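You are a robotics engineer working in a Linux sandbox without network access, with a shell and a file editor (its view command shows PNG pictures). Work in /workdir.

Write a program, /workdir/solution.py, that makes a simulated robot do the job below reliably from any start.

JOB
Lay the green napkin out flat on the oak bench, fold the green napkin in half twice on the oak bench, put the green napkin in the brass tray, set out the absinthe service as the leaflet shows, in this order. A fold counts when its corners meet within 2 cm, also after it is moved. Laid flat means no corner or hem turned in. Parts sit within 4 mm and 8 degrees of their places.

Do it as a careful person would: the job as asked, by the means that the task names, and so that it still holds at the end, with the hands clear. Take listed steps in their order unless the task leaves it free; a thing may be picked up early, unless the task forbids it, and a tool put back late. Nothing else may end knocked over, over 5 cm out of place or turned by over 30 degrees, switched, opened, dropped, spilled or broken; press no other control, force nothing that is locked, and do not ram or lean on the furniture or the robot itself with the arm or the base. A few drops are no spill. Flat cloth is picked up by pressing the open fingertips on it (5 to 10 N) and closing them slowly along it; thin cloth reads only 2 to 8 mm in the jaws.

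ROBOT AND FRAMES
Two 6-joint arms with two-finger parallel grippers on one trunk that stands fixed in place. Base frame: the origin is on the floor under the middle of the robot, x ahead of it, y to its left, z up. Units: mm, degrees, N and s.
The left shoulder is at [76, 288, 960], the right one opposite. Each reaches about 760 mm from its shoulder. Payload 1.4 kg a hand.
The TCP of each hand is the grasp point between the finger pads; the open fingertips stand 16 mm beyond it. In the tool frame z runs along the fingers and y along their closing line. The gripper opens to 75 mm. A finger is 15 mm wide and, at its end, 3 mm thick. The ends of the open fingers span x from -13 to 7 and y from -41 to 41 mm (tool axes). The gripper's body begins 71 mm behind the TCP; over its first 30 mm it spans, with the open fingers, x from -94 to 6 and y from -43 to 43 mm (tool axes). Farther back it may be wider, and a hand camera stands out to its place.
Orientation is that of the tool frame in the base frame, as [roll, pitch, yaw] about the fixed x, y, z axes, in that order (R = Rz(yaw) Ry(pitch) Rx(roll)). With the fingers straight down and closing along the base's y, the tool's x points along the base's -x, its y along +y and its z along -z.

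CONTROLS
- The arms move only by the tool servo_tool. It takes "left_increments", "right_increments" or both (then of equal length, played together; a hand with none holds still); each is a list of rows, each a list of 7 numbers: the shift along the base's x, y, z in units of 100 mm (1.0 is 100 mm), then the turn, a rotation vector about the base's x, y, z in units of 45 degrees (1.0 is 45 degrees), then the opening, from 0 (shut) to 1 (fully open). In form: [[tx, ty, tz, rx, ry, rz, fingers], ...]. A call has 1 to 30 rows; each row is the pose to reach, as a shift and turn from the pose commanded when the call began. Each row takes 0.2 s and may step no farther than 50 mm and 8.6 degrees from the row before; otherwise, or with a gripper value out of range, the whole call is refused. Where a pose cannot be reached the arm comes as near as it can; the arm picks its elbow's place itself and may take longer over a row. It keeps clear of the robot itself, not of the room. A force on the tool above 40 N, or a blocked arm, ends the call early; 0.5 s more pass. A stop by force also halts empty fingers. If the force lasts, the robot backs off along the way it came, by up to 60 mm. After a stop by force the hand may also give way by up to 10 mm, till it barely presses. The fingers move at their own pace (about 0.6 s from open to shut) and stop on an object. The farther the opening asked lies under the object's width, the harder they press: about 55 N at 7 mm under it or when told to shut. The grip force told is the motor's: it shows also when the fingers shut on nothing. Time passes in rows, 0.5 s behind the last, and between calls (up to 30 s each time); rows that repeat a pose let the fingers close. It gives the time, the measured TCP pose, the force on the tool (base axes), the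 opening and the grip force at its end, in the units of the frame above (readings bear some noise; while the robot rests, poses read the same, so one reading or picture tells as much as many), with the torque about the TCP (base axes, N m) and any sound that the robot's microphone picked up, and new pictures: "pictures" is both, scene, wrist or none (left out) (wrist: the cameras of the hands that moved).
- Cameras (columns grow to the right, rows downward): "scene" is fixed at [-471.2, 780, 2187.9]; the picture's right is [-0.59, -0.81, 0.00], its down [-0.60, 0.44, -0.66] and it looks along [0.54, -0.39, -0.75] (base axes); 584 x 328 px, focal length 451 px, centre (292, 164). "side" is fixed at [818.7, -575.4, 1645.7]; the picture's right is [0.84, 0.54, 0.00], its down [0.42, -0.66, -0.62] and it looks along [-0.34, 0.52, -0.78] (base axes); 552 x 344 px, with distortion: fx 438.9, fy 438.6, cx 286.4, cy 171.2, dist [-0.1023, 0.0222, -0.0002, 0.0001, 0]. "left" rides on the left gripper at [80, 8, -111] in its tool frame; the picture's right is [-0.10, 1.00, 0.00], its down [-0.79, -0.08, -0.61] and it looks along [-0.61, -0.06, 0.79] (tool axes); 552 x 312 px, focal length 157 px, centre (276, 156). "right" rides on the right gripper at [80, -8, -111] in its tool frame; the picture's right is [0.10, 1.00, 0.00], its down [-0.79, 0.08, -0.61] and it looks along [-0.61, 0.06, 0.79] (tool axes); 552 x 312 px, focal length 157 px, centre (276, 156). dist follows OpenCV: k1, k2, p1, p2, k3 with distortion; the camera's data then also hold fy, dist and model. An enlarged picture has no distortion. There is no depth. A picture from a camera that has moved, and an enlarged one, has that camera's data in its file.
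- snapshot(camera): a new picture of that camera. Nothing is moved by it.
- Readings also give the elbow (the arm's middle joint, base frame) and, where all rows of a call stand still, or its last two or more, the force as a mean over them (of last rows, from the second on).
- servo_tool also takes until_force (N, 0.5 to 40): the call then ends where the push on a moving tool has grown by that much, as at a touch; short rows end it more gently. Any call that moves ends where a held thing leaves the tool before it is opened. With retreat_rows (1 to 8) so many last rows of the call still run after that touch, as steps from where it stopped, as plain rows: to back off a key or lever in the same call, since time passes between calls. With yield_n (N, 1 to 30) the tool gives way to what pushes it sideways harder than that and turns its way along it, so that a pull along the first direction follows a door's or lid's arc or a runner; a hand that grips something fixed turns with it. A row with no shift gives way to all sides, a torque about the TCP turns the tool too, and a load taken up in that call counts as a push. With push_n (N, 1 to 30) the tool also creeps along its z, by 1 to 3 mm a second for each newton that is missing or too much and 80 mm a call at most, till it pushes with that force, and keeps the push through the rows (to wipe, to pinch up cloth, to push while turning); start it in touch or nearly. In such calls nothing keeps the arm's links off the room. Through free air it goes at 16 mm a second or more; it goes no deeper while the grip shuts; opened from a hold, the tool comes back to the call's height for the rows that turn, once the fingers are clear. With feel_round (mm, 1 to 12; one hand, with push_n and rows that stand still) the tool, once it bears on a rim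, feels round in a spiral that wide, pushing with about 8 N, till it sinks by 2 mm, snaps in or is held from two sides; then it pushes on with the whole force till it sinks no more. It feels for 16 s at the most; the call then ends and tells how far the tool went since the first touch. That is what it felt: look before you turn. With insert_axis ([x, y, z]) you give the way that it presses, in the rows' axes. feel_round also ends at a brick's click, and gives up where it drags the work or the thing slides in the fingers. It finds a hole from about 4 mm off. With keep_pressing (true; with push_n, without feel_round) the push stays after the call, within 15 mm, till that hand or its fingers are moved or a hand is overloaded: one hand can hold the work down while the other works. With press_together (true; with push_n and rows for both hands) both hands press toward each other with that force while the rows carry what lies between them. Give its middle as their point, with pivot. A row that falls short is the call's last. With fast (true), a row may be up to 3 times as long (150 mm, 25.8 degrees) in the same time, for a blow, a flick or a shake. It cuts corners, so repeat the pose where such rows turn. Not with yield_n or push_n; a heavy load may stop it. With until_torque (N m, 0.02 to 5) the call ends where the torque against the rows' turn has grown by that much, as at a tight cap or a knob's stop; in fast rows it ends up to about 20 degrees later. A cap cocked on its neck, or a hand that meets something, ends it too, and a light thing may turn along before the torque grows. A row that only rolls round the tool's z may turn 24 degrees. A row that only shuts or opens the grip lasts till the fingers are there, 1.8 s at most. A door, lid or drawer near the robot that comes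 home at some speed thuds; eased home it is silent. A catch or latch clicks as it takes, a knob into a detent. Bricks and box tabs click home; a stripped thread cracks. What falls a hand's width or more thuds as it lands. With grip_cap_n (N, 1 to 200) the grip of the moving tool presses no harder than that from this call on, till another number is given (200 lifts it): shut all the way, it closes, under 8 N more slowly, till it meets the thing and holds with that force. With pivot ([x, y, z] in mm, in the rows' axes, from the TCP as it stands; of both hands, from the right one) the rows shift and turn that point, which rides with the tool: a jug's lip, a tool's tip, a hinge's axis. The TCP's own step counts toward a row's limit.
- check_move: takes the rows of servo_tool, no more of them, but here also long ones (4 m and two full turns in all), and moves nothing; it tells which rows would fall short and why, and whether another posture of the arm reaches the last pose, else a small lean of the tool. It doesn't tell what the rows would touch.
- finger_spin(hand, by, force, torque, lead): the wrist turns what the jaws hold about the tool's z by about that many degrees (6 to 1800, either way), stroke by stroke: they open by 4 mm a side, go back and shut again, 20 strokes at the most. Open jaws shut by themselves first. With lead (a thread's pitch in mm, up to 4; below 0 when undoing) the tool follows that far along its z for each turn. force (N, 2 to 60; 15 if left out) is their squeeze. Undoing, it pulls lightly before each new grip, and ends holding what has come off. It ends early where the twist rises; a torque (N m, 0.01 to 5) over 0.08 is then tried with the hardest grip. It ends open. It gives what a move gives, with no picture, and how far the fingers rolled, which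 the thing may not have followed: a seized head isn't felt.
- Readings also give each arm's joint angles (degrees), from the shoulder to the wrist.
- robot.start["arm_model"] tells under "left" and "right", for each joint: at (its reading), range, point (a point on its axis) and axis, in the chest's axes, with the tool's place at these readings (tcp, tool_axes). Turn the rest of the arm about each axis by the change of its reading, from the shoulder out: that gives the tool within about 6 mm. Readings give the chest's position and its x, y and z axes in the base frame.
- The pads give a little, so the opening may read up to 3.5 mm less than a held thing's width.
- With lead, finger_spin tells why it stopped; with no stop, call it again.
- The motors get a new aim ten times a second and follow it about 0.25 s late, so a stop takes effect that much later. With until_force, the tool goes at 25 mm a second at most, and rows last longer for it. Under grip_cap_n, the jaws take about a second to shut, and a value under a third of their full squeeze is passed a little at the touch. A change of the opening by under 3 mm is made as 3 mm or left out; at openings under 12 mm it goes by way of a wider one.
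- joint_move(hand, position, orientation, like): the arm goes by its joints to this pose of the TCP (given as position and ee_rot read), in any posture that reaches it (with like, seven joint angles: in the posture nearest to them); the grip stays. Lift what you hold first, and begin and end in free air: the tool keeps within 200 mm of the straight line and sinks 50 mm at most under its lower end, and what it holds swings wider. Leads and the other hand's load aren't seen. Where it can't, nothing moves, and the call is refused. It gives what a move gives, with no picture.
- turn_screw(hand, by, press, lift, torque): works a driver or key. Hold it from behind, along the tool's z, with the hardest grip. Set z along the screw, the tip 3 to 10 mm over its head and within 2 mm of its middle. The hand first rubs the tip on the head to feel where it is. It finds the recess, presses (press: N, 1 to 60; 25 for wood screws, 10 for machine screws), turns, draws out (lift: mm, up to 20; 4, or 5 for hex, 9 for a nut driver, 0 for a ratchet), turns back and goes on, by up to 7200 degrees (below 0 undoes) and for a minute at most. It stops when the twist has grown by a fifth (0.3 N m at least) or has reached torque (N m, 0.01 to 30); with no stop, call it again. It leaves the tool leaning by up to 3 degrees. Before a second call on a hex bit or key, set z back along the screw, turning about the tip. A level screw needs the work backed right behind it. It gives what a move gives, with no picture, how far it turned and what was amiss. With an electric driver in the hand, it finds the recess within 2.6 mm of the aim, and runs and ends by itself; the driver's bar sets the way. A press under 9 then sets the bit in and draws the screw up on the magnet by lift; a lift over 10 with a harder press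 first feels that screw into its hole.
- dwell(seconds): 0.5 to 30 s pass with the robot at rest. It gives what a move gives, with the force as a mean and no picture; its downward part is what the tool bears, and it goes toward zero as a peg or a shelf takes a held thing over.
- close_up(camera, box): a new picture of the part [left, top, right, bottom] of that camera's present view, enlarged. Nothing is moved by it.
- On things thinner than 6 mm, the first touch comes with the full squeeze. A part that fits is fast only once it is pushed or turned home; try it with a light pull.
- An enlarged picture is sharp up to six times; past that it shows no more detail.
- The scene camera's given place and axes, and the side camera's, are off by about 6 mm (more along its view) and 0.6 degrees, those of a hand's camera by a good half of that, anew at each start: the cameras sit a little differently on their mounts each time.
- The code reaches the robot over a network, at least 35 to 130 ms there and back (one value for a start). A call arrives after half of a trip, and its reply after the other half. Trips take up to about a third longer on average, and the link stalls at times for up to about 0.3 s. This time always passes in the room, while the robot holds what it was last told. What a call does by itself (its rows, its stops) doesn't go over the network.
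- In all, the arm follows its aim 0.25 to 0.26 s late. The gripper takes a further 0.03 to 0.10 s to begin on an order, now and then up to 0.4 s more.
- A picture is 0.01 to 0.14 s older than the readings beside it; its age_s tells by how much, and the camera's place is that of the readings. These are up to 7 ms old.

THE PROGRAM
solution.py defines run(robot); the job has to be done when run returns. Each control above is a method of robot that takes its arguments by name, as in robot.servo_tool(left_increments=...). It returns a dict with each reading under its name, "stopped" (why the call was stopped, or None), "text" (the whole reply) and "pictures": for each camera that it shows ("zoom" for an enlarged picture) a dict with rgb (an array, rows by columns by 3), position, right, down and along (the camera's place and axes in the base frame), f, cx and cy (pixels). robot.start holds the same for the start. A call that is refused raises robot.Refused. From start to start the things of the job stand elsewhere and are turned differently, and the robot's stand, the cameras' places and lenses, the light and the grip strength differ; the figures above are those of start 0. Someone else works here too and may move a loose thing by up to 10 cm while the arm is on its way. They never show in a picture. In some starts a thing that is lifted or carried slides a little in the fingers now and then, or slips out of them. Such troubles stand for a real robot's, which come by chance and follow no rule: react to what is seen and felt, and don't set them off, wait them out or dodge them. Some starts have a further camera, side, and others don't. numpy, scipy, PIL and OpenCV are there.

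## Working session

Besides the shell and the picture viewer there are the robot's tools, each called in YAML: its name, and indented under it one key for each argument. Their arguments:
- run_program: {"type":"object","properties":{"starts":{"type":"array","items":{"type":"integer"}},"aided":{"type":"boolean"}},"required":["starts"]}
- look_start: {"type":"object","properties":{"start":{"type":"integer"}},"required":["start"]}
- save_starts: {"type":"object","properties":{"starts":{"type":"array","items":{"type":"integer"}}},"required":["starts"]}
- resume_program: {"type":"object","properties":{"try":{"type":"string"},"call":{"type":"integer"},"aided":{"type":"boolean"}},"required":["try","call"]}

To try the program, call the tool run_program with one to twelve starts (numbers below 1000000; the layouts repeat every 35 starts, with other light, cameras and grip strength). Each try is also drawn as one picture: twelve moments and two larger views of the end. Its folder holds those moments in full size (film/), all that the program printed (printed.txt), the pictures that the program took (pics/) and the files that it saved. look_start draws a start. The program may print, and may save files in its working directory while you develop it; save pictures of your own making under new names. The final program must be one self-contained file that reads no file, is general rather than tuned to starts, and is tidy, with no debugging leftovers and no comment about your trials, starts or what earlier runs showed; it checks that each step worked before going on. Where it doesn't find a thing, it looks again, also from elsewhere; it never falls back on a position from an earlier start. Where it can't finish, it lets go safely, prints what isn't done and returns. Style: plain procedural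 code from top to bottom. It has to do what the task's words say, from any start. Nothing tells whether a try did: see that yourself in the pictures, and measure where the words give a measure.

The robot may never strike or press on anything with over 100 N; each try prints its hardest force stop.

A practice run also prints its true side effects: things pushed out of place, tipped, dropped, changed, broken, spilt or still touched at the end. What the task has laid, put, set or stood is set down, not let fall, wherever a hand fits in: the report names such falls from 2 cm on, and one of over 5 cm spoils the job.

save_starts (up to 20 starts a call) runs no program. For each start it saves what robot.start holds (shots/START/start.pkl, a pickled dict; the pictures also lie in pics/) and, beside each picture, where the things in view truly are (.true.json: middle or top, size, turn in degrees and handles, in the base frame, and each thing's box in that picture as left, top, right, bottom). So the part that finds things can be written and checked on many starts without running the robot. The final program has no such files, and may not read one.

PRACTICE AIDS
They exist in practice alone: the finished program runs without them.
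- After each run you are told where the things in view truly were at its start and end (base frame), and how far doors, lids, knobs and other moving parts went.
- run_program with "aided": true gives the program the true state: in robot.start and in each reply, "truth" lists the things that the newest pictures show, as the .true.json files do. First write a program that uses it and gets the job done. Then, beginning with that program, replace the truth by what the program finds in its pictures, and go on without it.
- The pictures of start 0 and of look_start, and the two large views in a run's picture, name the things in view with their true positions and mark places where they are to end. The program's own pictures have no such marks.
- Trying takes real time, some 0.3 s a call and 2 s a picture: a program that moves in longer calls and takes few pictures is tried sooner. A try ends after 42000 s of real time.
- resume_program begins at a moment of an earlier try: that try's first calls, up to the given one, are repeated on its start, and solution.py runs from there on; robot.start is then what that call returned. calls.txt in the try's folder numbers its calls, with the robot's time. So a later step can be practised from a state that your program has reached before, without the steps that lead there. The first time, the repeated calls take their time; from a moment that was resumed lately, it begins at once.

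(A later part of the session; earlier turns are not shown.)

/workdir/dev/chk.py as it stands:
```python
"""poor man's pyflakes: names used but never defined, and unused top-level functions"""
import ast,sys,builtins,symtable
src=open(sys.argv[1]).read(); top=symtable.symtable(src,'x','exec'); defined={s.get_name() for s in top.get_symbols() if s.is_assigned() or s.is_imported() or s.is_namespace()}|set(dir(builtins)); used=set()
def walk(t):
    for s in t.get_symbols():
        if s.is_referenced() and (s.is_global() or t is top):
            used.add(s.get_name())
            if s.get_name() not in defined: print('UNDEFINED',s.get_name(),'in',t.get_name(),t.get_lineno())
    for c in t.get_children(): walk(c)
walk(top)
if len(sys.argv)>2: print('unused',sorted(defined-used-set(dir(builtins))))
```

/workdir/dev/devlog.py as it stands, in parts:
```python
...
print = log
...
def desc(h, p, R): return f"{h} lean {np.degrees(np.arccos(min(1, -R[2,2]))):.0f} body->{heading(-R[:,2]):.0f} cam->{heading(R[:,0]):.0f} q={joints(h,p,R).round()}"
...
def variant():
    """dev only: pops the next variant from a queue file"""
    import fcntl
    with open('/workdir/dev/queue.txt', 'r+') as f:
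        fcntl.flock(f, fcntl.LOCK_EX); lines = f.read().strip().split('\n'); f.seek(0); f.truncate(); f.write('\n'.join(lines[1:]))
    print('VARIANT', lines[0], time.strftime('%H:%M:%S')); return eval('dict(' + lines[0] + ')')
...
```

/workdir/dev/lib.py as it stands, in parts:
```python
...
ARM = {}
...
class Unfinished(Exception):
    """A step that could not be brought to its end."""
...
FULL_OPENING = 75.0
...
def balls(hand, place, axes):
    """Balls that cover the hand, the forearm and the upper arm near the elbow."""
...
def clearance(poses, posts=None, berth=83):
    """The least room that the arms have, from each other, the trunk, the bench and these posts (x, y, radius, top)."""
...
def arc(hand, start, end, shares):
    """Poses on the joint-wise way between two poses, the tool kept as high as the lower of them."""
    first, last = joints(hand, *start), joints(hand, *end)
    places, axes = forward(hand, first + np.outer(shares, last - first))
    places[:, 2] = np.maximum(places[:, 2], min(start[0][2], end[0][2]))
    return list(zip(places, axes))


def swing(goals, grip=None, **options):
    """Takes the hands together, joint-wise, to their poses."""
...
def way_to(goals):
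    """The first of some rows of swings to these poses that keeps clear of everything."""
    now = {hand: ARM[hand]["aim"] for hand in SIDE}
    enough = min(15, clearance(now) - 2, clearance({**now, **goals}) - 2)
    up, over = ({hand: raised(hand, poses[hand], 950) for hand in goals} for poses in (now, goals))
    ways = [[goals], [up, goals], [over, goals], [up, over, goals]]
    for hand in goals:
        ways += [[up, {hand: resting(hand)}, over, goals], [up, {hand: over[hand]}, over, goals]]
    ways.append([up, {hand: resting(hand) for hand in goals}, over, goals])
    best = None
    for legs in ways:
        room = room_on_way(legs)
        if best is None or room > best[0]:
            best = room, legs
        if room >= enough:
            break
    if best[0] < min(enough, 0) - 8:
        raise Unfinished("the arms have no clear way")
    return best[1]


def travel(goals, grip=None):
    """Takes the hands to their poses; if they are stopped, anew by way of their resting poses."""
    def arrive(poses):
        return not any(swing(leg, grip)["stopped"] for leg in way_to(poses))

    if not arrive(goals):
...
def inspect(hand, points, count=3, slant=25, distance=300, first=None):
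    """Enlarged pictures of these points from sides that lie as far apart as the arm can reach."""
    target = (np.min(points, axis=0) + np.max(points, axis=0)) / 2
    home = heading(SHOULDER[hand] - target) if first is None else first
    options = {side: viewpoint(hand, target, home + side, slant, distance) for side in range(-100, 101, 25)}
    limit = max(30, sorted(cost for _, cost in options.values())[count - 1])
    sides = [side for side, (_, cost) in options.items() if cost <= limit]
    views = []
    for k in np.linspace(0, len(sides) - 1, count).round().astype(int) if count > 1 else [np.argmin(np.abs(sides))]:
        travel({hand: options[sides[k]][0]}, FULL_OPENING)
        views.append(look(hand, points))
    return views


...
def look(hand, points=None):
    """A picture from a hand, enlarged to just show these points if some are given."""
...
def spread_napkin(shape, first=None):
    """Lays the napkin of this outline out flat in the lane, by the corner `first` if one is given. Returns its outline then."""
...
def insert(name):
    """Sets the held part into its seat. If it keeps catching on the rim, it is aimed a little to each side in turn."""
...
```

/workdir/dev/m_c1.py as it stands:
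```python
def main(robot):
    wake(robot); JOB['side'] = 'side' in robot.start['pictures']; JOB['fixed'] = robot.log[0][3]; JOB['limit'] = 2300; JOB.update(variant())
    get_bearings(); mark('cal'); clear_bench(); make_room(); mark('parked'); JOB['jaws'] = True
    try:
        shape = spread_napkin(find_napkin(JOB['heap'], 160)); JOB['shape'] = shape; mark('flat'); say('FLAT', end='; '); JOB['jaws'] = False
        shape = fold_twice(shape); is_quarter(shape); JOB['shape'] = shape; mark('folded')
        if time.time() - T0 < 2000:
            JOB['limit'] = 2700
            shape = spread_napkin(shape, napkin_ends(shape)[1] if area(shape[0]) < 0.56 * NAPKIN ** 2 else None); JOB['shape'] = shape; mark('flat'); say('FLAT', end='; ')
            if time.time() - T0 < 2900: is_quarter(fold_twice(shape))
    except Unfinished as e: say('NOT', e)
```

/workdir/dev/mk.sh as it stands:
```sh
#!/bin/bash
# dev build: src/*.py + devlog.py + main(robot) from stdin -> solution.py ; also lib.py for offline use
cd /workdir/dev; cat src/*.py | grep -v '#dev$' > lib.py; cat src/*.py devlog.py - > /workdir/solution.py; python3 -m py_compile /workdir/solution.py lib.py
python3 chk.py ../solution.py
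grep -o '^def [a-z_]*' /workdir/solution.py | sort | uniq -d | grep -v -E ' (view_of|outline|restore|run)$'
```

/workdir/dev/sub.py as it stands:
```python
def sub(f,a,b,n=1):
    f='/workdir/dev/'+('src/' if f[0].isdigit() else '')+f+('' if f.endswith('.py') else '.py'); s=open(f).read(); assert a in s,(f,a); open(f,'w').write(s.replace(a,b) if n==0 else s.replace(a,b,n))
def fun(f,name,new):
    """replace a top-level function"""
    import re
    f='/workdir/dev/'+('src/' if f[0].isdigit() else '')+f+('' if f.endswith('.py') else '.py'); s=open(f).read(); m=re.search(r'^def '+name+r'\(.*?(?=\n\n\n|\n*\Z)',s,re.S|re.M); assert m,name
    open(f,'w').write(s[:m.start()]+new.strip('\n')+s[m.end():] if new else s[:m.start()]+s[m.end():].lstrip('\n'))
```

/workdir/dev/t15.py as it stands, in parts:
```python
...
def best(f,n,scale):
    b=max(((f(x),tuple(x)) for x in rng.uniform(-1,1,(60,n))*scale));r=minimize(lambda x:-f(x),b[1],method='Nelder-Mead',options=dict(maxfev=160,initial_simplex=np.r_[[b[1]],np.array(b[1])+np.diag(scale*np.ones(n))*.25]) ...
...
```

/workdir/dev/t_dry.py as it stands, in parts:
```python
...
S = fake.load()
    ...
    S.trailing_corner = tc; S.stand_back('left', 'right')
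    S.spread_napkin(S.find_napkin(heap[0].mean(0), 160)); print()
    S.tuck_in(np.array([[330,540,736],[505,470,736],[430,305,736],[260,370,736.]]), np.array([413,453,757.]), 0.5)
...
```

```bash
cd /workdir/dev; cat t_dry.py; tail -5 dev.txt; cat > /tmp/dbg.py <<'E'
import sys; sys.path.insert(0,'/workdir/dev')
src=open('/workdir/dev/t_dry.py').read()
src=src.replace("S.spread_napkin(S.find","""
    _w=S.way_to
    def w(goals):
        try: return _w(goals)
        except S.Unfinished:
            now={h:S.ARM[h]['aim'] for h in S.SIDE}
            for P in (now,{**now,**goals}):
                print([ (P[h][0].round(), S.desc(h,*P[h])) for h in P], S.clearance(P))
            for k in np.linspace(0,1,8):
                P={h:S.arc(h,now[h],goals.get(h,now[h]),[k])[0] for h in now}
                a,b=(S.balls(h,*P[h]) for h in S.SIDE); D=S.cdist(a[:,:3],b[:,:3])-a[:,3:]-b[:,3]; i,j=np.unravel_index(D.argmin(),D.shape)
                print(round(k,2),P['left'][0].round(),round(S.clearance(P)),round(D.min()),i,j,b[19])
            raise
    S.way_to=w
    S.spread_napkin(S.find""".lstrip(' \n'),1)
sys.argv=['x','0']; exec(src)
E
python3 /tmp/dbg.py 2>&1 | head -12
```

```text
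import sys, fake, numpy as np
S = fake.load()
def poly(c):
    c = np.array([[*p, 736.] for p in c]); P = np.concatenate([np.linspace(a, b, int(np.linalg.norm(b - a)), endpoint=False) for a, b in zip(c, np.roll(c, -1, 0))]); return P, np.zeros(len(P))
for n in map(int, sys.argv[1:]):
    print('=== layout', n); r = S.Logged(fake.Robot(S, n)); S.wake(r); J = S.JOB; T = r.truth; J['limit'] = 1e9
    J['front'] = T['oak bench']['top'][0] - 400 if 'top' in T['oak bench'] else T['oak bench']['centre'][0] - 400
    J['posts'] = [(x, y, a + 8, z) for x, y, a, z in S.truth_posts()]; J['lane'] = lane = max(T['absinthe board']['centre'][1] + 373, T['walnut serving plank']['centre'][1] + 355)
    c1 = np.array(T['green napkin']['own_corners'][1]); heap = poly(c1[:2] + np.array([[60 * np.sin(a), 115 - 115 * np.cos(a)] for a in np.arange(0, 6.2, .5)]))
    sq = lambda x0, x1, dy: poly([(x0, lane - 187 + dy), (x1, lane - 187 + dy), (x1, lane + 187 + dy), (x0, lane + 187 + dy)])
    shapes = [heap, heap, poly([(310,lane-170),(497,lane-170),(497,lane+17),(310,lane+17)]), sq(235, 570, -25), sq(240, 590, -10), poly([(245,lane-185),(615,lane-185),(615,lane+185),(400,lane+160),(245,lane+185)]), poly([(245,lane-185),(615,lane-185),(595,lane+20),(615,lane+185),(245,lane+185)]), poly([(245,lane-185),(615,lane-185),(615,lane+140),(570,lane+185),(245,lane+185)]), poly([(290,lane-185),(615,lane-185),(615,lane+185),(245,lane+185),(245,lane-140)]), sq(280, 620, 10), sq(260, 620, 0), sq(245, 619, 0), sq(245, 619, 0), sq(245, 619, 0)]; r._r.limit = -12
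    S.find_napkin = lambda m, h: (S.survey(m, h), shapes.pop(0))[1]; S.outline = lambda *a, **k: None
    cs = [(c1, 90, 10), ((390, 60, 736), 90, 3), ((300, lane - 60, 736), 10, 3), (c1 + (0, 20, 0), 117, 3), ((315, lane - 100, 736), 19, 3)] + [((390, 60, 736), 90, 3), ((300, lane - 60, 736), 10, 3)] * 5
    def tc(h, m, half, way, fits):
        S.inspect(h, S.square_round(m, half)); p, i, f = cs.pop(0); p = np.array(p, float); assert fits(p), p; return dict(tip=p, inward=i, fault=f, sharp=f<9, askew=-14*(h=='right'))
    S.stretch = lambda x, z, a, most=0: (S.carry([S.pair(x, z, a + 105 * (z > 1100) + 10, 70)]), a + 105 * (z > 1100))[1]
    S.trailing_corner = tc; S.stand_back('left', 'right')
    S.spread_napkin(S.find_napkin(heap[0].mean(0), 160)); print()
    S.tuck_in(np.array([[330,540,736],[505,470,736],[430,305,736],[260,370,736.]]), np.array([413,453,757.]), 0.5)
    S.hem_distances = lambda h, s, a: (171, 163, 16); S.outline = lambda *a, **k: sq(330, 505, 0); S.find_napkin = lambda *a: None; S.fold_twice(sq(245, 619, 0))
=== layout 0
[(array([330.,  88., 919.]), 'left lean 16 body->127 cam->160 q=[ 34.  12. 105.  48.  85.  14.]'), (array([562., -18., 790.]), 'right lean 19 body->-146 cam->-59 q=[ 34.  62.  56.  43.  90. -87.]')] 20.681296742754938
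[(array([240.,  11., 884.]), 'left lean 31 body->-137 cam->-6 q=[  77.   29.  101.   67.  117. -100.]'), (array([562., -18., 790.]), 'right lean 19 body->-146 cam->-59 q=[ 34.  62.  56.  43.  90. -87.]')] 1.2889804624096257
0.0 [330.  88. 919.] 21 21 5 0 [ 271.44 -158.99 1081.95   60.  ]
0.14 [313.  87. 906.] 28 28 11 0 [ 271.44 -158.99 1081.95   60.  ]
0.29 [300.  85. 898.] 32 32 11 0 [ 271.44 -158.99 1081.95   60.  ]
0.43 [291.  80. 893.] -1 22 0 20 [ 271.44 -158.99 1081.95   60.  ]
0.57 [283.  69. 891.] -26 10 0 20 [ 271.44 -158.99 1081.95   60.  ]
0.71 [273.  53. 890.] -36 4 0 19 [ 271.44 -158.99 1081.95   60.  ]
0.86 [259.  33. 888.] -25 14 0 18 [ 271.44 -158.99 1081.95   60.  ]
1.0 [240.  11. 884.] 1 20 4 20 [ 271.44 -158.99 1081.95   60.  ]
Traceback (most recent call last):tail: cannot open 'dev.txt' for reading: No such file or directory
```

```bash
cd /workdir/dev; python3 - <<'E'
from sub import *
sub('15_plan','''    """The first of some rows of swings to these poses that keeps clear of everything."""''','''    """The first of some rows of swings to these poses that keeps clear of everything, or None."""''')
sub('15_plan','''    if best[0] < min(enough, 0) - 8:
        raise Unfinished("the arms have no clear way")
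    return best[1]
''','''    return best[1] if best[0] >= min(enough, 0) - 8 else None
''')
sub('15_plan','''        return not any(swing(leg, grip)["stopped"] for leg in way_to(poses))
''','''        legs = way_to(poses)
        if not legs:
            raise Unfinished("the arms have no clear way")
        return not any(swing(leg, grip)["stopped"] for leg in legs)
''')
sub('15_plan','''        travel({hand: options[sides[k]][0]}, FULL_OPENING)
        views.append(look(hand, points))''','''        side = next((side for side in sorted(options, key=lambda side: abs(side - sides[k]) + max(0, options[side][1] - limit)) if way_to({hand: options[side][0]})), None)
        if side is not None:
            travel({hand: options.pop(side)[0]}, FULL_OPENING)
        views.append(look(hand, points))''')
E
./mk.sh < m_c1.py; time python3 t_dry.py 0 2 25 2>&1 | tail -30; ls /tmp/dev.txt dev.txt; grep -n "chdir\|dev.txt" fake.py
```

```text
heap 1 0.18    ! room 70 leeway 1 ['right'] swing:447<<genexpr>:486<arrive:486<travel:488 {'right': array([440., -56., 921.])}
heap 1 0.18    ! room 70 leeway 1 ['right'] swing:447<<genexpr>:486<arrive:486<travel:488 {'right': array([440., -56., 921.])}
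heap 1 0.18    ! room 70 leeway 1 ['right'] swing:447<<genexpr>:486<arrive:486<travel:488 {'right': array([440., -56., 921.])}
0.18    ! room 72 leeway 1 ['right'] swing:447<<genexpr>:486<arrive:486<travel:488 {'right': array([436., -51., 921.])}
0.18    ! room 72 leeway 1 ['right'] swing:447<<genexpr>:486<arrive:486<travel:488 {'right': array([436., -51., 921.])}
0.18    ! room 72 leeway 1 ['right'] swing:447<<genexpr>:486<arrive:486<travel:488 {'right': array([436., -51., 921.])}
   ! room -14 leeway 16 ['left', 'right'] glide:496<shift:500<stroke:1468<smooth_out:1503 {'left': array([278., 236., 749.]), 'right': array([ 607., -123.,  730.])}
0.18    ! room 72 leeway 1 ['right'] swing:447<<genexpr>:486<arrive:486<travel:488 {'right': array([436., -51., 921.])}
pair 1.0 0.18    ! room 99 leeway 1 ['left'] swing:447<<genexpr>:486<arrive:486<travel:488 {'left': array([462., 138., 912.])}
   ! room 70 leeway 1 ['right'] swing:447<<genexpr>:486<arrive:486<travel:488 {'right': array([440., -56., 921.])}
   ! room -15 leeway 17 ['left', 'right'] glide:496<shift:500<stroke:1468<smooth_out:1503 {'left': array([278., 243., 749.]), 'right': array([ 608., -115.,  729.])}
0.18    ! room 72 leeway 1 ['right'] swing:447<<genexpr>:486<arrive:486<travel:488 {'right': array([436., -51., 921.])}
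0.18    ! room 72 leeway 1 ['right'] swing:447<<genexpr>:486<arrive:486<travel:488 {'right': array([436., -51., 921.])}
0.18    ! room 72 leeway 1 ['right'] swing:447<<genexpr>:486<arrive:486<travel:488 {'right': array([436., -51., 921.])}
   ! room -14 leeway 16 ['left', 'right'] glide:496<shift:500<stroke:1468<smooth_out:1503 {'left': array([278., 236., 749.]), 'right': array([ 608., -122.,  730.])}
0.18    ! room 72 leeway 1 ['right'] swing:447<<genexpr>:486<arrive:486<travel:488 {'right': array([436., -51., 921.])}
0.18    ! room 72 leeway 1 ['right'] swing:447<<genexpr>:486<arrive:486<travel:488 {'right': array([436., -51., 921.])}
0.18    ! room 72 leeway 1 ['right'] swing:447<<genexpr>:486<arrive:486<travel:488 {'right': array([436., -51., 921.])}
Traceback (most recent call last):
  File "/workdir/dev/t_dry.py", line 18, in <module>
    S.spread_napkin(S.find_napkin(heap[0].mean(0), 160)); print()
    ~~~~~~~~~~~~~~~^^^^^^^^^^^^^^^^^^^^^^^^^^^^^^^^^^^^^
  File "/workdir/solution.py", line 1516, in spread_napkin
    shape = smooth_out(shape, middle)
  File "/workdir/solution.py", line 1508, in smooth_out
    shape = find_napkin(middle, 210)
  File "/workdir/dev/t_dry.py", line 12, in <lambda>
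    S.find_napkin = lambda m, h: (S.survey(m, h), shapes.pop(0))[1]; S.outline = lambda *a, **k: None
                                                  ~~~~~~~~~~^^^
IndexError: pop from empty list
5:    os.makedirs('/tmp/dry', exist_ok=True); os.chdir('/tmp/dry'); os.system('rm -f /tmp/dry/*')
real	1m19.808s
user	1m19.267s
sys	0m0.300s
ls: cannot access '/tmp/dev.txt': No such file or directory
ls: cannot access 'dev.txt': No such file or directory
```

```bash
cd /workdir/dev; (python3 t_dry.py 0 2>&1 | grep -v "leeway 1 " | cut -c1-200 | tail -30)
```

```text
=== layout 0
heap 1 0.18 heap 1 0.18 heap 1 0.18    ! room -14 leeway 17 ['left', 'right'] glide:496<shift:500<stroke:1468<smooth_out:1503 {'left': array([256., 282., 750.]), 'right': array([586., -77., 730.])}
0.18 0.18 0.18 0.18 pair 1.0 0.18    ! room -14 leeway 17 ['left', 'right'] glide:496<shift:500<stroke:1468<smooth_out:1503 {'left': array([263., 298., 750.]), 'right': array([592., -58., 730.])}
0.18 0.18 0.18 
set [8, 8] set [8, 8] set [8, 8] ruck [8 8]; strip [133 129 132 137]; mis 0.4 0; mis 0.4 0; mis 0.4 0; fold 231/231; 
```

run_program:
  starts: [370,371,372,373,374,375,376,377,378,379,380,381]
  aided: true

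```text
start 370: the program ran to its end; ended at 1050 s after 450 calls; force stops 0; side effects: none; picture: runs/101_start370/film.png
truly, at the start (base frame, mm): green napkin middle [449.0, 104.0, 758.0], its own corners [[386.0, 115.0, 736.0], [438.0, -4.0, 736.0], [442.0, 109.0, 806.0], [460.0, 226.0, 736.0]], 18% lying open; oak bench top [537.0, 220.0, 735.0], turned -90.0 degrees; linen tray top [335.0, 440.0, 739.0], turned -118.0 degrees; walnut serving plank middle [456.0, -265.0, 766.0], turned -96.0 degrees; reservoir glass middle [356.0, -137.0, 789.0], turned -89.0 degrees; small carafe middle [332.0, -241.0, 800.0], turned 175.0 degrees; absinthe miniature middle [202.0, -370.0, 784.0], turned -16.0 degrees; dripper bowl middle [206.0, -179.0, 756.0], turned -78.0 degrees; absinthe sugar cube middle [205.0, -297.0, 752.0], turned 29.0 degrees; carafe stopper middle [335.0, -360.0, 759.0], turned -101.0 degrees; stirrer middle [301.0, -362.0, 803.0], turned -96.0 degrees; absinthe board middle [341.0, -253.0, 753.0], turned -96.0 degrees; brass tray middle [335.0, 440.0, 746.0], turned -118.0 degrees
truly, at the end (base frame, mm): green napkin middle [418.0, 34.0, 738.0], its own corners [[510.0, -57.0, 737.0], [506.0, -56.0, 736.0], [507.0, -53.0, 736.0], [507.0, -57.0, 737.0]], 26% lying open; oak bench top [537.0, 220.0, 735.0], turned -90.0 degrees; linen tray top [342.0, 491.0, 739.0], turned -123.0 degrees; walnut serving plank middle [456.0, -265.0, 766.0], turned -96.0 degrees; reservoir glass middle [287.0, -176.0, 789.0], turned -89.0 degrees; small carafe middle [332.0, -241.0, 800.0], turned 175.0 degrees; absinthe miniature middle [202.0, -370.0, 784.0], turned -16.0 degrees; dripper bowl middle [206.0, -179.0, 756.0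], turned -78.0 degrees; absinthe sugar cube middle [205.0, -297.0, 752.0], turned 29.0 degrees; carafe stopper middle [335.0, -360.0, 759.0], turned -101.0 degrees; brass tray middle [342.0, 491.0, 746.0], turned -123.0 degrees; absinthe board middle [341.0, -253.0, 753.0], turned -96.0 degrees
heap 1 0.92 0.95 1.0 0.99 0.99 1.0 FLAT; set [0, -2] ruck [0 1]; strip [  1 377   5 373]; mis 15.4 1; mis 8.2 2; mis 1.7 -1; fold 5/5; box [194 192] 9;

start 371: the program ran to its end; ended at 1346 s after 571 calls; force stops 0; side effects: none; picture: runs/101_start371/film.png
truly, at the start (base frame, mm): green napkin middle [499.0, 104.0, 758.0], its own corners [[436.0, 115.0, 736.0], [488.0, -4.0, 736.0], [492.0, 109.0, 806.0], [510.0, 226.0, 736.0]], 18% lying open; oak bench top [587.0, 220.0, 735.0], turned -90.0 degrees; linen tray top [423.0, 373.0, 739.0], turned -86.0 degrees; walnut serving plank middle [521.0, -291.0, 766.0], turned 98.0 degrees; reservoir glass middle [412.0, -61.0, 761.0], turned -178.0 degrees; small carafe middle [258.0, -161.0, 800.0], turned -140.0 degrees; absinthe miniature middle [422.0, -396.0, 784.0], turned -112.0 degrees; dripper bowl middle [249.0, -392.0, 756.0], turned -78.0 degrees; absinthe sugar cube middle [414.0, -222.0, 752.0], turned 104.0 degrees; carafe stopper middle [393.0, -277.0, 759.0], turned 77.0 degrees; stirrer middle [365.0, -377.0, 803.0], turned -90.0 degrees; absinthe board middle [395.0, -265.0, 753.0], turned -90.0 degrees; brass tray middle [423.0, 373.0, 746.0], turned -86.0 degrees; small wooden bin middle [707.0, -324.0, 772.0], turned -92.0 degrees
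truly, at the end (base frame, mm): green napkin middle [408.0, 25.0, 738.0], its own corners [[497.0, -63.0, 741.0], [484.0, -47.0, 735.0], [502.0, -64.0, 740.0], [493.0, -62.0, 740.0]], 27% lying open; oak bench top [587.0, 220.0, 735.0], turned -90.0 degrees; linen tray top [419.0, 452.0, 739.0], turned -85.0 degrees; walnut serving plank middle [521.0, -291.0, 766.0], turned 98.0 degrees; reservoir glass middle [435.0, -326.0, 789.0], turned 96.0 degrees; small carafe middle [258.0, -161.0, 800.0], turned -140.0 degrees; absinthe miniature middle [422.0, -396.0, 784.0], turned -112.0 degrees; dripper bowl middle [249.0, -392.0, 756.0], turned -77.0 degrees; absinthe sugar cube middle [414.0, -222.0, 752.0], turned 104.0 degrees; carafe stopper middle [393.0, -277.0, 759.0], turned 77.0 degrees; stirrer middle [365.0, -377.0, 803.0], turned -90.0 degrees; brass tray middle [419.0, 452.0, 746.0], turned -85.0 degrees; absinthe board middle [395.0, -265.0, 753.0], turned -90.0 degrees
doubled right doubled right doubled right heap 1 0.28 heap 1 0.92 0.92 0.92 0.92 0.97 0.99 FLAT; set [-4, -1] ruck [3 8]; strip [  5 363  26 375]; mis 17.8 -2; mis 4.1 -3; mis 1.7 -1; fold 25/25; box [195 192] 9;

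start 372: the program ran to its end; ended at 997 s after 443 calls; force stops 0; side effects: none; picture: runs/101_start372/film.png
truly, at the start (base frame, mm): green napkin middle [499.0, 104.0, 758.0], its own corners [[436.0, 115.0, 736.0], [488.0, -4.0, 736.0], [492.0, 109.0, 806.0], [510.0, 226.0, 736.0]], 18% lying open; oak bench top [587.0, 220.0, 735.0], turned -90.0 degrees; linen tray top [410.0, 434.0, 739.0], turned -68.0 degrees; walnut serving plank middle [517.0, -259.0, 766.0], turned -93.0 degrees; reservoir glass middle [307.0, -365.0, 789.0], turned 1.0 degrees; small carafe middle [427.0, -145.0, 800.0], turned 100.0 degrees; absinthe miniature middle [384.0, -222.0, 784.0], turned -86.0 degrees; dripper bowl middle [328.0, -120.0, 756.0], turned 21.0 degrees; absinthe sugar cube middle [370.0, -311.0, 752.0], turned -176.0 degrees; carafe stopper middle [238.0, -289.0, 759.0], turned -174.0 degrees; stirrer middle [367.0, -365.0, 803.0], turned -93.0 degrees; absinthe board middle [402.0, -253.0, 753.0], turned -93.0 degrees; brass tray middle [410.0, 434.0, 746.0], turned -68.0 degrees
truly, at the end (base frame, mm): green napkin middle [459.0, 142.0, 737.0], its own corners [[243.0, 305.0, 736.0], [329.0, -49.0, 736.0], [653.0, -26.0, 736.0], [557.0, 290.0, 736.0]], 89% lying open; oak bench top [587.0, 220.0, 735.0], turned -90.0 degrees; linen tray top [375.0, 487.0, 739.0], turned -70.0 degrees; walnut serving plank middle [517.0, -259.0, 766.0], turned -93.0 degrees; reservoir glass middle [307.0, -365.0, 789.0], turned 1.0 degrees; small carafe middle [427.0, -145.0, 800.0], turned 100.0 degrees; absinthe miniature middle [384.0, -222.0, 784.0], turned -86.0 degrees; dripper bowl middle [315.0, -174.0, 756.0], turned 21.0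 degrees; absinthe sugar cube middle [370.0, -311.0, 752.0], turned -176.0 degrees; carafe stopper middle [238.0, -289.0, 759.0], turned -174.0 degrees; stirrer middle [367.0, -365.0, 803.0], turned -93.0 degrees; absinthe board middle [402.0, -253.0, 753.0], turned -93.0 degrees; brass tray middle [375.0, 487.0, 746.0], turned -70.0 degrees; absinthe leaflet middle [835.0, 376.0, 868.0], turned -87.0 degrees
heap 1 0.89 0.98 pair -1.0 0.88 0.84 pair 1.0 0.87 0.89 NOT the napkin does not lie flat

start 373: the program ran to its end; ended at 1312 s after 574 calls; force stops 0; side effects: none; picture: runs/101_start373/film.png
truly, at the start (base frame, mm): green napkin middle [502.0, 103.0, 759.0], its own corners [[435.0, 114.0, 736.0], [488.0, -4.0, 736.0], [495.0, 109.0, 804.0], [500.0, 216.0, 736.0]], 18% lying open; oak bench top [587.0, 220.0, 735.0], turned -90.0 degrees; linen tray top [417.0, 312.0, 739.0], turned -123.0 degrees; walnut serving plank middle [513.0, -252.0, 766.0], turned -88.0 degrees; reservoir glass middle [389.0, -139.0, 789.0], turned -90.0 degrees; small carafe middle [413.0, -245.0, 800.0], turned -88.0 degrees; absinthe miniature middle [236.0, -131.0, 784.0], turned -69.0 degrees; dripper bowl middle [283.0, -201.0, 756.0], turned 81.0 degrees; absinthe sugar cube middle [268.0, -279.0, 752.0], turned 169.0 degrees; carafe stopper middle [242.0, -354.0, 759.0], turned 149.0 degrees; stirrer middle [372.0, -370.0, 804.0], turned -88.0 degrees; absinthe board middle [398.0, -255.0, 753.0], turned -88.0 degrees; brass tray middle [417.0, 312.0, 746.0], turned -123.0 degrees
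truly, at the end (base frame, mm): green napkin middle [411.0, 34.0, 738.0], its own corners [[494.0, -55.0, 742.0], [501.0, -53.0, 736.0], [502.0, -58.0, 737.0], [495.0, -56.0, 738.0]], 26% lying open; oak bench top [587.0, 220.0, 735.0], turned -90.0 degrees; linen tray top [415.0, 487.0, 739.0], turned -129.0 degrees; walnut serving plank middle [513.0, -252.0, 766.0], turned -88.0 degrees; reservoir glass middle [365.0, -182.0, 789.0], turned -90.0 degrees; small carafe middle [413.0, -245.0, 800.0], turned -88.0 degrees; absinthe miniature middle [380.0, -310.0, 784.0], turned -67.0 degrees; dripper bowl middle [283.0, -201.0, 756.0], turned 81.0 degrees; absinthe sugar cube middle [268.0, -279.0, 752.0], turned 169.0 degrees; carafe stopper middle [242.0, -354.0, 759.0], turned 149.0 degrees; stirrer middle [372.0, -370.0, 804.0], turned -88.0 degrees; brass tray middle [415.0, 487.0, 746.0], turned -129.0 degrees; absinthe board middle [398.0, -255.0, 753.0], turned -88.0 degrees
heap 1 0.82 0.82 0.96 0.88 0.97 0.88 pair -1.0 0.93 0.99 FLAT; set [9, 1] set [0] ruck [2 2]; strip [ 11 372  11 374]; mis 16.3 5; mis 10.1 -1; mis 1.7 0; fold 10/9; box [193 193] 7;

start 374: the program ran to its end; ended at 1063 s after 456 calls; force stops 0; side effects: none; picture: runs/101_start374/film.png
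truly, at the start (base frame, mm): green napkin middle [499.0, 104.0, 758.0], its own corners [[436.0, 115.0, 736.0], [488.0, -4.0, 736.0], [492.0, 109.0, 806.0], [510.0, 226.0, 736.0]], 18% lying open; oak bench top [587.0, 220.0, 735.0], turned -90.0 degrees; linen tray top [430.0, 465.0, 739.0], turned -79.0 degrees; walnut serving plank middle [513.0, -288.0, 766.0], turned 81.0 degrees; reservoir glass middle [405.0, -132.0, 789.0], turned -125.0 degrees; small carafe middle [408.0, -288.0, 800.0], turned -160.0 degrees; absinthe miniature middle [234.0, -296.0, 784.0], turned 57.0 degrees; dripper bowl middle [323.0, -166.0, 756.0], turned -92.0 degrees; absinthe sugar cube middle [252.0, -164.0, 752.0], turned -126.0 degrees; carafe stopper middle [316.0, -378.0, 759.0], turned 35.0 degrees; stirrer middle [360.0, -365.0, 803.0], turned -92.0 degrees; absinthe board middle [394.0, -254.0, 753.0], turned -92.0 degrees
truly, at the end (base frame, mm): green napkin middle [414.0, 125.0, 738.0], its own corners [[605.0, 307.0, 736.0], [284.0, 266.0, 736.0], [246.0, -63.0, 736.0], [535.0, -32.0, 747.0]], 86% lying open; oak bench top [587.0, 220.0, 735.0], turned -90.0 degrees; linen tray top [375.0, 486.0, 739.0], turned -77.0 degrees; walnut serving plank middle [513.0, -288.0, 766.0], turned 81.0 degrees; reservoir glass middle [404.0, -200.0, 789.0], turned -125.0 degrees; small carafe middle [408.0, -288.0, 800.0], turned -160.0 degrees; absinthe miniature middle [234.0, -296.0, 784.0], turned 57.0 degrees; dripper bowl middle [323.0, -166.0, 756.0], turned -92.0 degrees; absinthe sugar cube middle [252.0, -164.0, 752.0], turned -126.0 degrees; carafe stopper middle [316.0, -378.0, 759.0], turned 35.0 degrees; stirrer middle [360.0, -364.0, 803.0], turned -92.0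 degrees; absinthe board middle [394.0, -254.0, 753.0], turned -92.0 degrees; small wooden bin middle [764.0, -280.0, 772.0], turned -86.0 degrees; brass tray middle [375.0, 486.0, 746.0], turned -77.0 degrees
doubled right doubled right heap 1 0.73 heap 1 0.82 0.86 NOT the napkin does not lie flat

start 375: the program ran to its end; ended at 890 s after 396 calls; force stops 0; side effects: none; picture: runs/101_start375/film.png
truly, at the start (base frame, mm): green napkin middle [549.0, 54.0, 758.0], its own corners [[486.0, 65.0, 736.0], [538.0, -54.0, 736.0], [542.0, 59.0, 806.0], [560.0, 176.0, 736.0]], 18% lying open; oak bench top [637.0, 170.0, 735.0], turned -90.0 degrees; linen tray top [455.0, 392.0, 739.0], turned -119.0 degrees; walnut serving plank middle [566.0, -314.0, 766.0], turned -90.0 degrees; reservoir glass middle [453.0, -185.0, 789.0], turned 175.0 degrees; small carafe middle [431.0, -276.0, 800.0], turned -21.0 degrees; absinthe miniature middle [295.0, -312.0, 784.0], turned -25.0 degrees; dripper bowl middle [364.0, -171.0, 754.0], turned 72.0 degrees; absinthe sugar cube middle [382.0, -427.0, 752.0], turned -98.0 degrees; carafe stopper middle [292.0, -187.0, 759.0], turned 112.0 degrees; stirrer middle [421.0, -425.0, 803.0], turned -90.0 degrees; absinthe board middle [451.0, -313.0, 753.0], turned -90.0 degrees; brass tray middle [455.0, 392.0, 746.0], turned -119.0 degrees
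truly, at the end (base frame, mm): green napkin middle [417.0, -30.0, 738.0], its own corners [[510.0, -123.0, 739.0], [503.0, -114.0, 736.0], [505.0, -118.0, 737.0], [507.0, -123.0, 737.0]], 26% lying open; oak bench top [637.0, 170.0, 735.0], turned -90.0 degrees; linen tray top [456.0, 431.0, 739.0], turned -121.0 degrees; walnut serving plank middle [566.0, -314.0, 766.0], turned -90.0 degrees; reservoir glass middle [461.0, -368.0, 789.0], turned 175.0 degrees; small carafe middle [431.0, -276.0, 800.0], turned -21.0 degrees; absinthe miniature middle [295.0, -312.0, 784.0], turned -25.0 degrees; dripper bowl middle [352.0, -240.0, 756.0], turned 76.0 degrees; absinthe sugar cube middle [382.0, -427.0, 752.0], turned -98.0 degrees; carafe stopper middle [292.0, -187.0, 759.0], turned 112.0 degrees; stirrer middle [421.0, -425.0, 803.0], turned -90.0 degrees; brass tray middle [456.0, 431.0, 746.0], turned -121.0 degrees; absinthe board middle [451.0, -313.0, 753.0], turned -90.0 degrees
heap 1 0.92 0.93 1.0 FLAT; set [-10, 1] set [4] ruck [7 2]; strip [  1 375   3 376]; mis 15.6 2; mis 8.2 2; mis 1.9 -1; fold 12/11; box [193 195] 11;

start 376: the program ran to its end; ended at 1034 s after 450 calls; force stops 0; side effects: none; picture: runs/101_start376/film.png
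truly, at the start (base frame, mm): green napkin middle [499.0, 104.0, 758.0], its own corners [[436.0, 115.0, 736.0], [488.0, -4.0, 736.0], [492.0, 109.0, 806.0], [510.0, 226.0, 736.0]], 18% lying open; oak bench top [587.0, 220.0, 735.0], turned -90.0 degrees; linen tray top [387.0, 412.0, 739.0], turned -118.0 degrees; walnut serving plank middle [507.0, -191.0, 766.0], turned -99.0 degrees; reservoir glass middle [384.0, -149.0, 789.0], turned 128.0 degrees; small carafe middle [392.0, -293.0, 800.0], turned 137.0 degrees; absinthe miniature middle [263.0, -256.0, 784.0], turned -3.0 degrees; dripper bowl middle [279.0, -155.0, 756.0], turned -134.0 degrees; absinthe sugar cube middle [317.0, -374.0, 752.0], turned 110.0 degrees; carafe stopper middle [230.0, -374.0, 759.0], turned -98.0 degrees; stirrer middle [357.0, -378.0, 803.0], turned -89.0 degrees; absinthe board middle [384.0, -265.0, 753.0], turned -89.0 degrees; brass tray middle [387.0, 412.0, 746.0], turned -118.0 degrees
truly, at the end (base frame, mm): green napkin middle [434.0, 163.0, 738.0], its own corners [[279.0, 356.0, 736.0], [268.0, -16.0, 749.0], [613.0, -24.0, 736.0], [600.0, 348.0, 741.0]], 90% lying open; oak bench top [587.0, 220.0, 735.0], turned -90.0 degrees; linen tray top [354.0, 532.0, 739.0], turned -118.0 degrees; walnut serving plank middle [507.0, -191.0, 766.0], turned -99.0 degrees; reservoir glass middle [371.0, -192.0, 789.0], turned 128.0 degrees; small carafe middle [392.0, -293.0, 800.0], turned 137.0 degrees; absinthe miniature middle [263.0, -256.0, 784.0], turned -3.0 degrees; dripper bowl middle [444.0, -360.0, 756.0], turned -134.0 degrees; absinthe sugar cube middle [317.0, -374.0, 752.0], turned 110.0 degrees; carafe stopper middle [230.0, -374.0, 759.0], turned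 -98.0 degrees; stirrer middle [357.0, -378.0, 803.0], turned -89.0 degrees; brass tray middle [354.0, 532.0, 746.0], turned -118.0 degrees; absinthe board middle [384.0, -265.0, 753.0], turned -89.0 degrees
heap 1 0.74 pair 1.0 0.82 0.99 1.0 FLAT; set [0, -1] ruck [31  1]; box [386 349] 23;

start 377: the program ran to its end; ended at 915 s after 421 calls; force stops 0; side effects: none; picture: runs/101_start377/film.png
truly, at the start (base frame, mm): green napkin middle [499.0, 104.0, 758.0], its own corners [[436.0, 115.0, 736.0], [488.0, -4.0, 736.0], [492.0, 109.0, 806.0], [510.0, 226.0, 736.0]], 18% lying open; oak bench top [587.0, 220.0, 735.0], turned -90.0 degrees; linen tray top [421.0, 426.0, 739.0], turned -103.0 degrees; walnut serving plank middle [515.0, -254.0, 766.0], turned -89.0 degrees; reservoir glass middle [260.0, -373.0, 789.0], turned -162.0 degrees; small carafe middle [414.0, -246.0, 800.0], turned -89.0 degrees; absinthe miniature middle [252.0, -254.0, 784.0], turned -124.0 degrees; dripper bowl middle [408.0, -168.0, 756.0], turned -14.0 degrees; absinthe sugar cube middle [353.0, -321.0, 752.0], turned -43.0 degrees; carafe stopper middle [285.0, -72.0, 750.0], turned 121.0 degrees; stirrer middle [372.0, -370.0, 803.0], turned -89.0 degrees; absinthe board middle [400.0, -256.0, 753.0], turned -89.0 degrees; brass tray middle [421.0, 426.0, 746.0], turned -103.0 degrees
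truly, at the end (base frame, mm): green napkin middle [412.0, 33.0, 738.0], its own corners [[494.0, -60.0, 738.0], [502.0, -53.0, 736.0], [502.0, -58.0, 737.0], [496.0, -58.0, 738.0]], 26% lying open; oak bench top [587.0, 220.0, 735.0], turned -90.0 degrees; linen tray top [424.0, 469.0, 739.0], turned -105.0 degrees; walnut serving plank middle [515.0, -254.0, 766.0], turned -89.0 degrees; reservoir glass middle [260.0, -373.0, 789.0], turned -162.0 degrees; small carafe middle [414.0, -246.0, 800.0], turned -89.0 degrees; absinthe miniature middle [252.0, -254.0, 784.0], turned -124.0 degrees; dripper bowl middle [408.0, -168.0, 756.0], turned -14.0 degrees; absinthe sugar cube middle [353.0, -321.0, 752.0], turned -43.0 degrees; carafe stopper middle [342.0, -210.0, 757.0], turned -56.0 degrees; stirrer middle [372.0, -370.0, 803.0], turned -89.0 degrees; brass tray middle [424.0, 469.0, 746.0], turned -105.0 degrees; absinthe board middle [400.0, -256.0, 753.0], turned -89.0 degrees
heap 1 0.82 0.89 pair -1.0 0.98 1.0 FLAT; set [0, -2] ruck [-2 -2]; strip [  3 373   9 375]; mis 17.2 -1; mis 8.0 -2; mis 3.4 2; fold 11/11; box [194 194] 8;

start 378: the program ran to its end; ended at 930 s after 408 calls; force stops 0; side effects: none; picture: runs/101_start378/film.png
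truly, at the start (base frame, mm): green napkin middle [449.0, 104.0, 758.0], its own corners [[386.0, 115.0, 736.0], [438.0, -4.0, 736.0], [442.0, 109.0, 806.0], [460.0, 226.0, 736.0]], 18% lying open; oak bench top [537.0, 220.0, 735.0], turned -90.0 degrees; linen tray top [364.0, 475.0, 739.0], turned -86.0 degrees; walnut serving plank middle [475.0, -256.0, 766.0], turned -89.0 degrees; reservoir glass middle [373.0, -136.0, 789.0], turned -149.0 degrees; small carafe middle [237.0, -395.0, 800.0], turned 6.0 degrees; absinthe miniature middle [265.0, -223.0, 784.0], turned -154.0 degrees; dripper bowl middle [232.0, -316.0, 756.0], turned -171.0 degrees; absinthe sugar cube middle [209.0, -146.0, 752.0], turned 5.0 degrees; carafe stopper middle [319.0, -304.0, 759.0], turned 21.0 degrees; stirrer middle [333.0, -371.0, 803.0], turned -89.0 degrees; absinthe board middle [360.0, -258.0, 753.0], turned -89.0 degrees; brass tray middle [364.0, 475.0, 746.0], turned -86.0 degrees
truly, at the end (base frame, mm): green napkin middle [416.0, 30.0, 738.0], its own corners [[509.0, -58.0, 738.0], [507.0, -58.0, 736.0], [509.0, -60.0, 737.0], [505.0, -56.0, 738.0]], 26% lying open; oak bench top [537.0, 220.0, 735.0], turned -90.0 degrees; linen tray top [351.0, 476.0, 739.0], turned -87.0 degrees; walnut serving plank middle [475.0, -256.0, 766.0], turned -89.0 degrees; reservoir glass middle [366.0, -245.0, 789.0], turned -149.0 degrees; small carafe middle [237.0, -395.0, 800.0], turned 6.0 degrees; absinthe miniature middle [265.0, -223.0, 784.0], turned -154.0 degrees; dripper bowl middle [232.0, -316.0, 756.0], turned -171.0 degrees; absinthe sugar cube middle [209.0, -146.0, 752.0], turned 5.0 degrees; carafe stopper middle [319.0, -304.0, 759.0], turned 21.0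 degrees; stirrer middle [332.0, -371.0, 803.0], turned -89.0 degrees; brass tray middle [351.0, 476.0, 746.0], turned -87.0 degrees; absinthe board middle [360.0, -258.0, 753.0], turned -89.0 degrees
heap 1 0.95 0.97 1.0 0.99 1.0 FLAT; set [-8, 0] set [2] ruck [3 2]; strip [  4 377   3 375]; mis 16.1 -4; mis 7.3 0; mis 1.7 0; fold 6/6; box [193 191] 8;

start 379: the program ran to its end; ended at 1142 s after 501 calls; force stops 0; side effects: none; picture: runs/101_start379/film.png
truly, at the start (base frame, mm): green napkin middle [549.0, 54.0, 758.0], its own corners [[486.0, 65.0, 736.0], [538.0, -54.0, 736.0], [542.0, 59.0, 806.0], [560.0, 176.0, 736.0]], 18% lying open; oak bench top [637.0, 170.0, 735.0], turned -90.0 degrees; linen tray top [466.0, 349.0, 739.0], turned -93.0 degrees; walnut serving plank middle [560.0, -315.0, 766.0], turned -90.0 degrees; reservoir glass middle [460.0, -220.0, 789.0], turned -90.0 degrees; small carafe middle [460.0, -305.0, 800.0], turned -90.0 degrees; absinthe miniature middle [408.0, -368.0, 784.0], turned -29.0 degrees; dripper bowl middle [337.0, -212.0, 756.0], turned 90.0 degrees; absinthe sugar cube middle [388.0, -168.0, 747.0], turned -50.0 degrees; carafe stopper middle [283.0, -418.0, 759.0], turned 20.0 degrees; stirrer middle [415.0, -429.0, 804.0], turned -90.0 degrees; absinthe board middle [445.0, -315.0, 753.0], turned -90.0 degrees; brass tray middle [466.0, 349.0, 746.0], turned -93.0 degrees
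truly, at the end (base frame, mm): green napkin middle [455.0, 47.0, 738.0], its own corners [[267.0, 213.0, 736.0], [334.0, -152.0, 737.0], [634.0, -128.0, 736.0], [609.0, 243.0, 741.0]], 87% lying open; oak bench top [637.0, 170.0, 735.0], turned -90.0 degrees; linen tray top [467.0, 399.0, 739.0], turned -94.0 degrees; walnut serving plank middle [560.0, -315.0, 766.0], turned -90.0 degrees; reservoir glass middle [463.0, -218.0, 789.0], turned -92.0 degrees; small carafe middle [460.0, -305.0, 800.0], turned -89.0 degrees; absinthe miniature middle [408.0, -368.0, 784.0], turned -29.0 degrees; dripper bowl middle [337.0, -212.0, 756.0], turned 90.0 degrees; absinthe sugar cube middle [387.0, -259.0, 752.0], turned 22.0 degrees; carafe stopper middle [283.0, -418.0, 759.0], turned 20.0 degrees; stirrer middle [415.0, -429.0, 804.0], turned -90.0 degrees; absinthe board middle [445.0, -315.0, 753.0], turned -90.0 degrees; small wooden bin middle [820.0, -351.0, 772.0], turned -119.0 degrees; brass tray middle [467.0, 399.0, 746.0], turned -94.0 degrees
doubled right heap 1 0.8 0.91 0.98 0.99 0.99 FLAT; set [0, -3] ruck [ 0 27]; box [342 382] 31;

start 380: the program ran to its end; ended at 895 s after 362 calls; force stops 0; side effects: none; picture: runs/101_start380/film.png
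truly, at the start (base frame, mm): green napkin middle [451.0, 54.0, 758.0], its own corners [[386.0, 65.0, 736.0], [438.0, -54.0, 736.0], [450.0, 75.0, 801.0], [472.0, 169.0, 738.0]], 18% lying open; oak bench top [537.0, 170.0, 735.0], turned -90.0 degrees; linen tray top [368.0, 274.0, 739.0], turned -71.0 degrees; walnut serving plank middle [471.0, -315.0, 766.0], turned -91.0 degrees; reservoir glass middle [326.0, -209.0, 789.0], turned -71.0 degrees; small carafe middle [359.0, -363.0, 800.0], turned -89.0 degrees; absinthe miniature middle [281.0, -425.0, 784.0], turned -91.0 degrees; dripper bowl middle [207.0, -414.0, 756.0], turned -19.0 degrees; absinthe sugar cube middle [196.0, -277.0, 752.0], turned 18.0 degrees; carafe stopper middle [245.0, -206.0, 759.0], turned 0.0 degrees; stirrer middle [325.0, -427.0, 803.0], turned -91.0 degrees; absinthe board middle [356.0, -314.0, 753.0], turned -91.0 degrees; brass tray middle [368.0, 274.0, 746.0], turned -71.0 degrees
truly, at the end (base frame, mm): green napkin middle [395.0, 44.0, 739.0], its own corners [[273.0, -135.0, 736.0], [248.0, 217.0, 750.0], [599.0, 214.0, 736.0], [521.0, -117.0, 759.0]], 76% lying open; oak bench top [537.0, 170.0, 735.0], turned -90.0 degrees; linen tray top [350.0, 414.0, 739.0], turned -65.0 degrees; walnut serving plank middle [471.0, -315.0, 766.0], turned -91.0 degrees; reservoir glass middle [326.0, -209.0, 789.0], turned -71.0 degrees; small carafe middle [359.0, -363.0, 800.0], turned -89.0 degrees; absinthe miniature middle [281.0, -425.0, 784.0], turned -91.0 degrees; dripper bowl middle [207.0, -414.0, 756.0], turned -19.0 degrees; absinthe sugar cube middle [196.0, -277.0, 752.0], turned 18.0 degrees; carafe stopper middle [245.0, -206.0, 759.0], turned 0.0 degrees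; stirrer middle [325.0, -427.0, 803.0], turned -91.0 degrees; brass tray middle [350.0, 414.0, 746.0], turned -65.0 degrees; absinthe board middle [356.0, -314.0, 753.0], turned -91.0 degrees; small wooden bin middle [658.0, -342.0, 772.0], turned -74.0 degrees
heap 1 0.57 heap 1 0.72 0.76 NOT the napkin does not lie flat

start 381: the program ran to its end; ended at 830 s after 366 calls; force stops 0; side effects: none; picture: runs/101_start381/film.png
truly, at the start (base frame, mm): green napkin middle [502.0, 104.0, 758.0], its own corners [[436.0, 114.0, 736.0], [488.0, -4.0, 736.0], [492.0, 108.0, 800.0], [500.0, 227.0, 740.0]], 18% lying open; oak bench top [587.0, 220.0, 735.0], turned -90.0 degrees; linen tray top [422.0, 333.0, 739.0], turned -106.0 degrees; walnut serving plank middle [510.0, -265.0, 766.0], turned -90.0 degrees; reservoir glass middle [410.0, -170.0, 789.0], turned -90.0 degrees; small carafe middle [375.0, -247.0, 800.0], turned -125.0 degrees; absinthe miniature middle [237.0, -357.0, 784.0], turned 12.0 degrees; dripper bowl middle [315.0, -160.0, 756.0], turned 95.0 degrees; absinthe sugar cube middle [241.0, -288.0, 752.0], turned -124.0 degrees; carafe stopper middle [315.0, -410.0, 750.0], turned 94.0 degrees; stirrer middle [365.0, -377.0, 803.0], turned -90.0 degrees; absinthe board middle [395.0, -265.0, 753.0], turned -90.0 degrees; brass tray middle [422.0, 333.0, 746.0], turned -106.0 degrees
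truly, at the end (base frame, mm): green napkin middle [411.0, 26.0, 738.0], its own corners [[496.0, -65.0, 739.0], [499.0, -65.0, 736.0], [502.0, -65.0, 737.0], [495.0, -65.0, 738.0]], 26% lying open; oak bench top [587.0, 220.0, 735.0], turned -90.0 degrees; linen tray top [430.0, 461.0, 739.0], turned -113.0 degrees; walnut serving plank middle [510.0, -265.0, 766.0], turned -90.0 degrees; reservoir glass middle [410.0, -170.0, 789.0], turned -90.0 degrees; small carafe middle [375.0, -247.0, 800.0], turned -125.0 degrees; absinthe miniature middle [237.0, -357.0, 784.0], turned 12.0 degrees; dripper bowl middle [315.0, -160.0, 756.0], turned 95.0 degrees; absinthe sugar cube middle [241.0, -288.0, 752.0], turned -124.0 degrees; carafe stopper middle [315.0, -410.0, 750.0], turned 94.0 degrees; stirrer middle [365.0, -377.0, 803.0], turned -90.0 degrees; brass tray middle [430.0, 461.0, 746.0], turned -113.0 degrees; absinthe board middle [395.0, -265.0, 753.0], turned -90.0 degrees; small wooden bin middle [718.0, -260.0, 772.0], turned -106.0 degrees
doubled right heap 1 0.92 0.99 0.99 FLAT; set [-2, -4] ruck [-4 -3]; strip [ 11 362   4 365]; mis 14.5 6; mis 10.0 -2; mis 1.7 0; fold 7/7; box [191 193] 5;
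```

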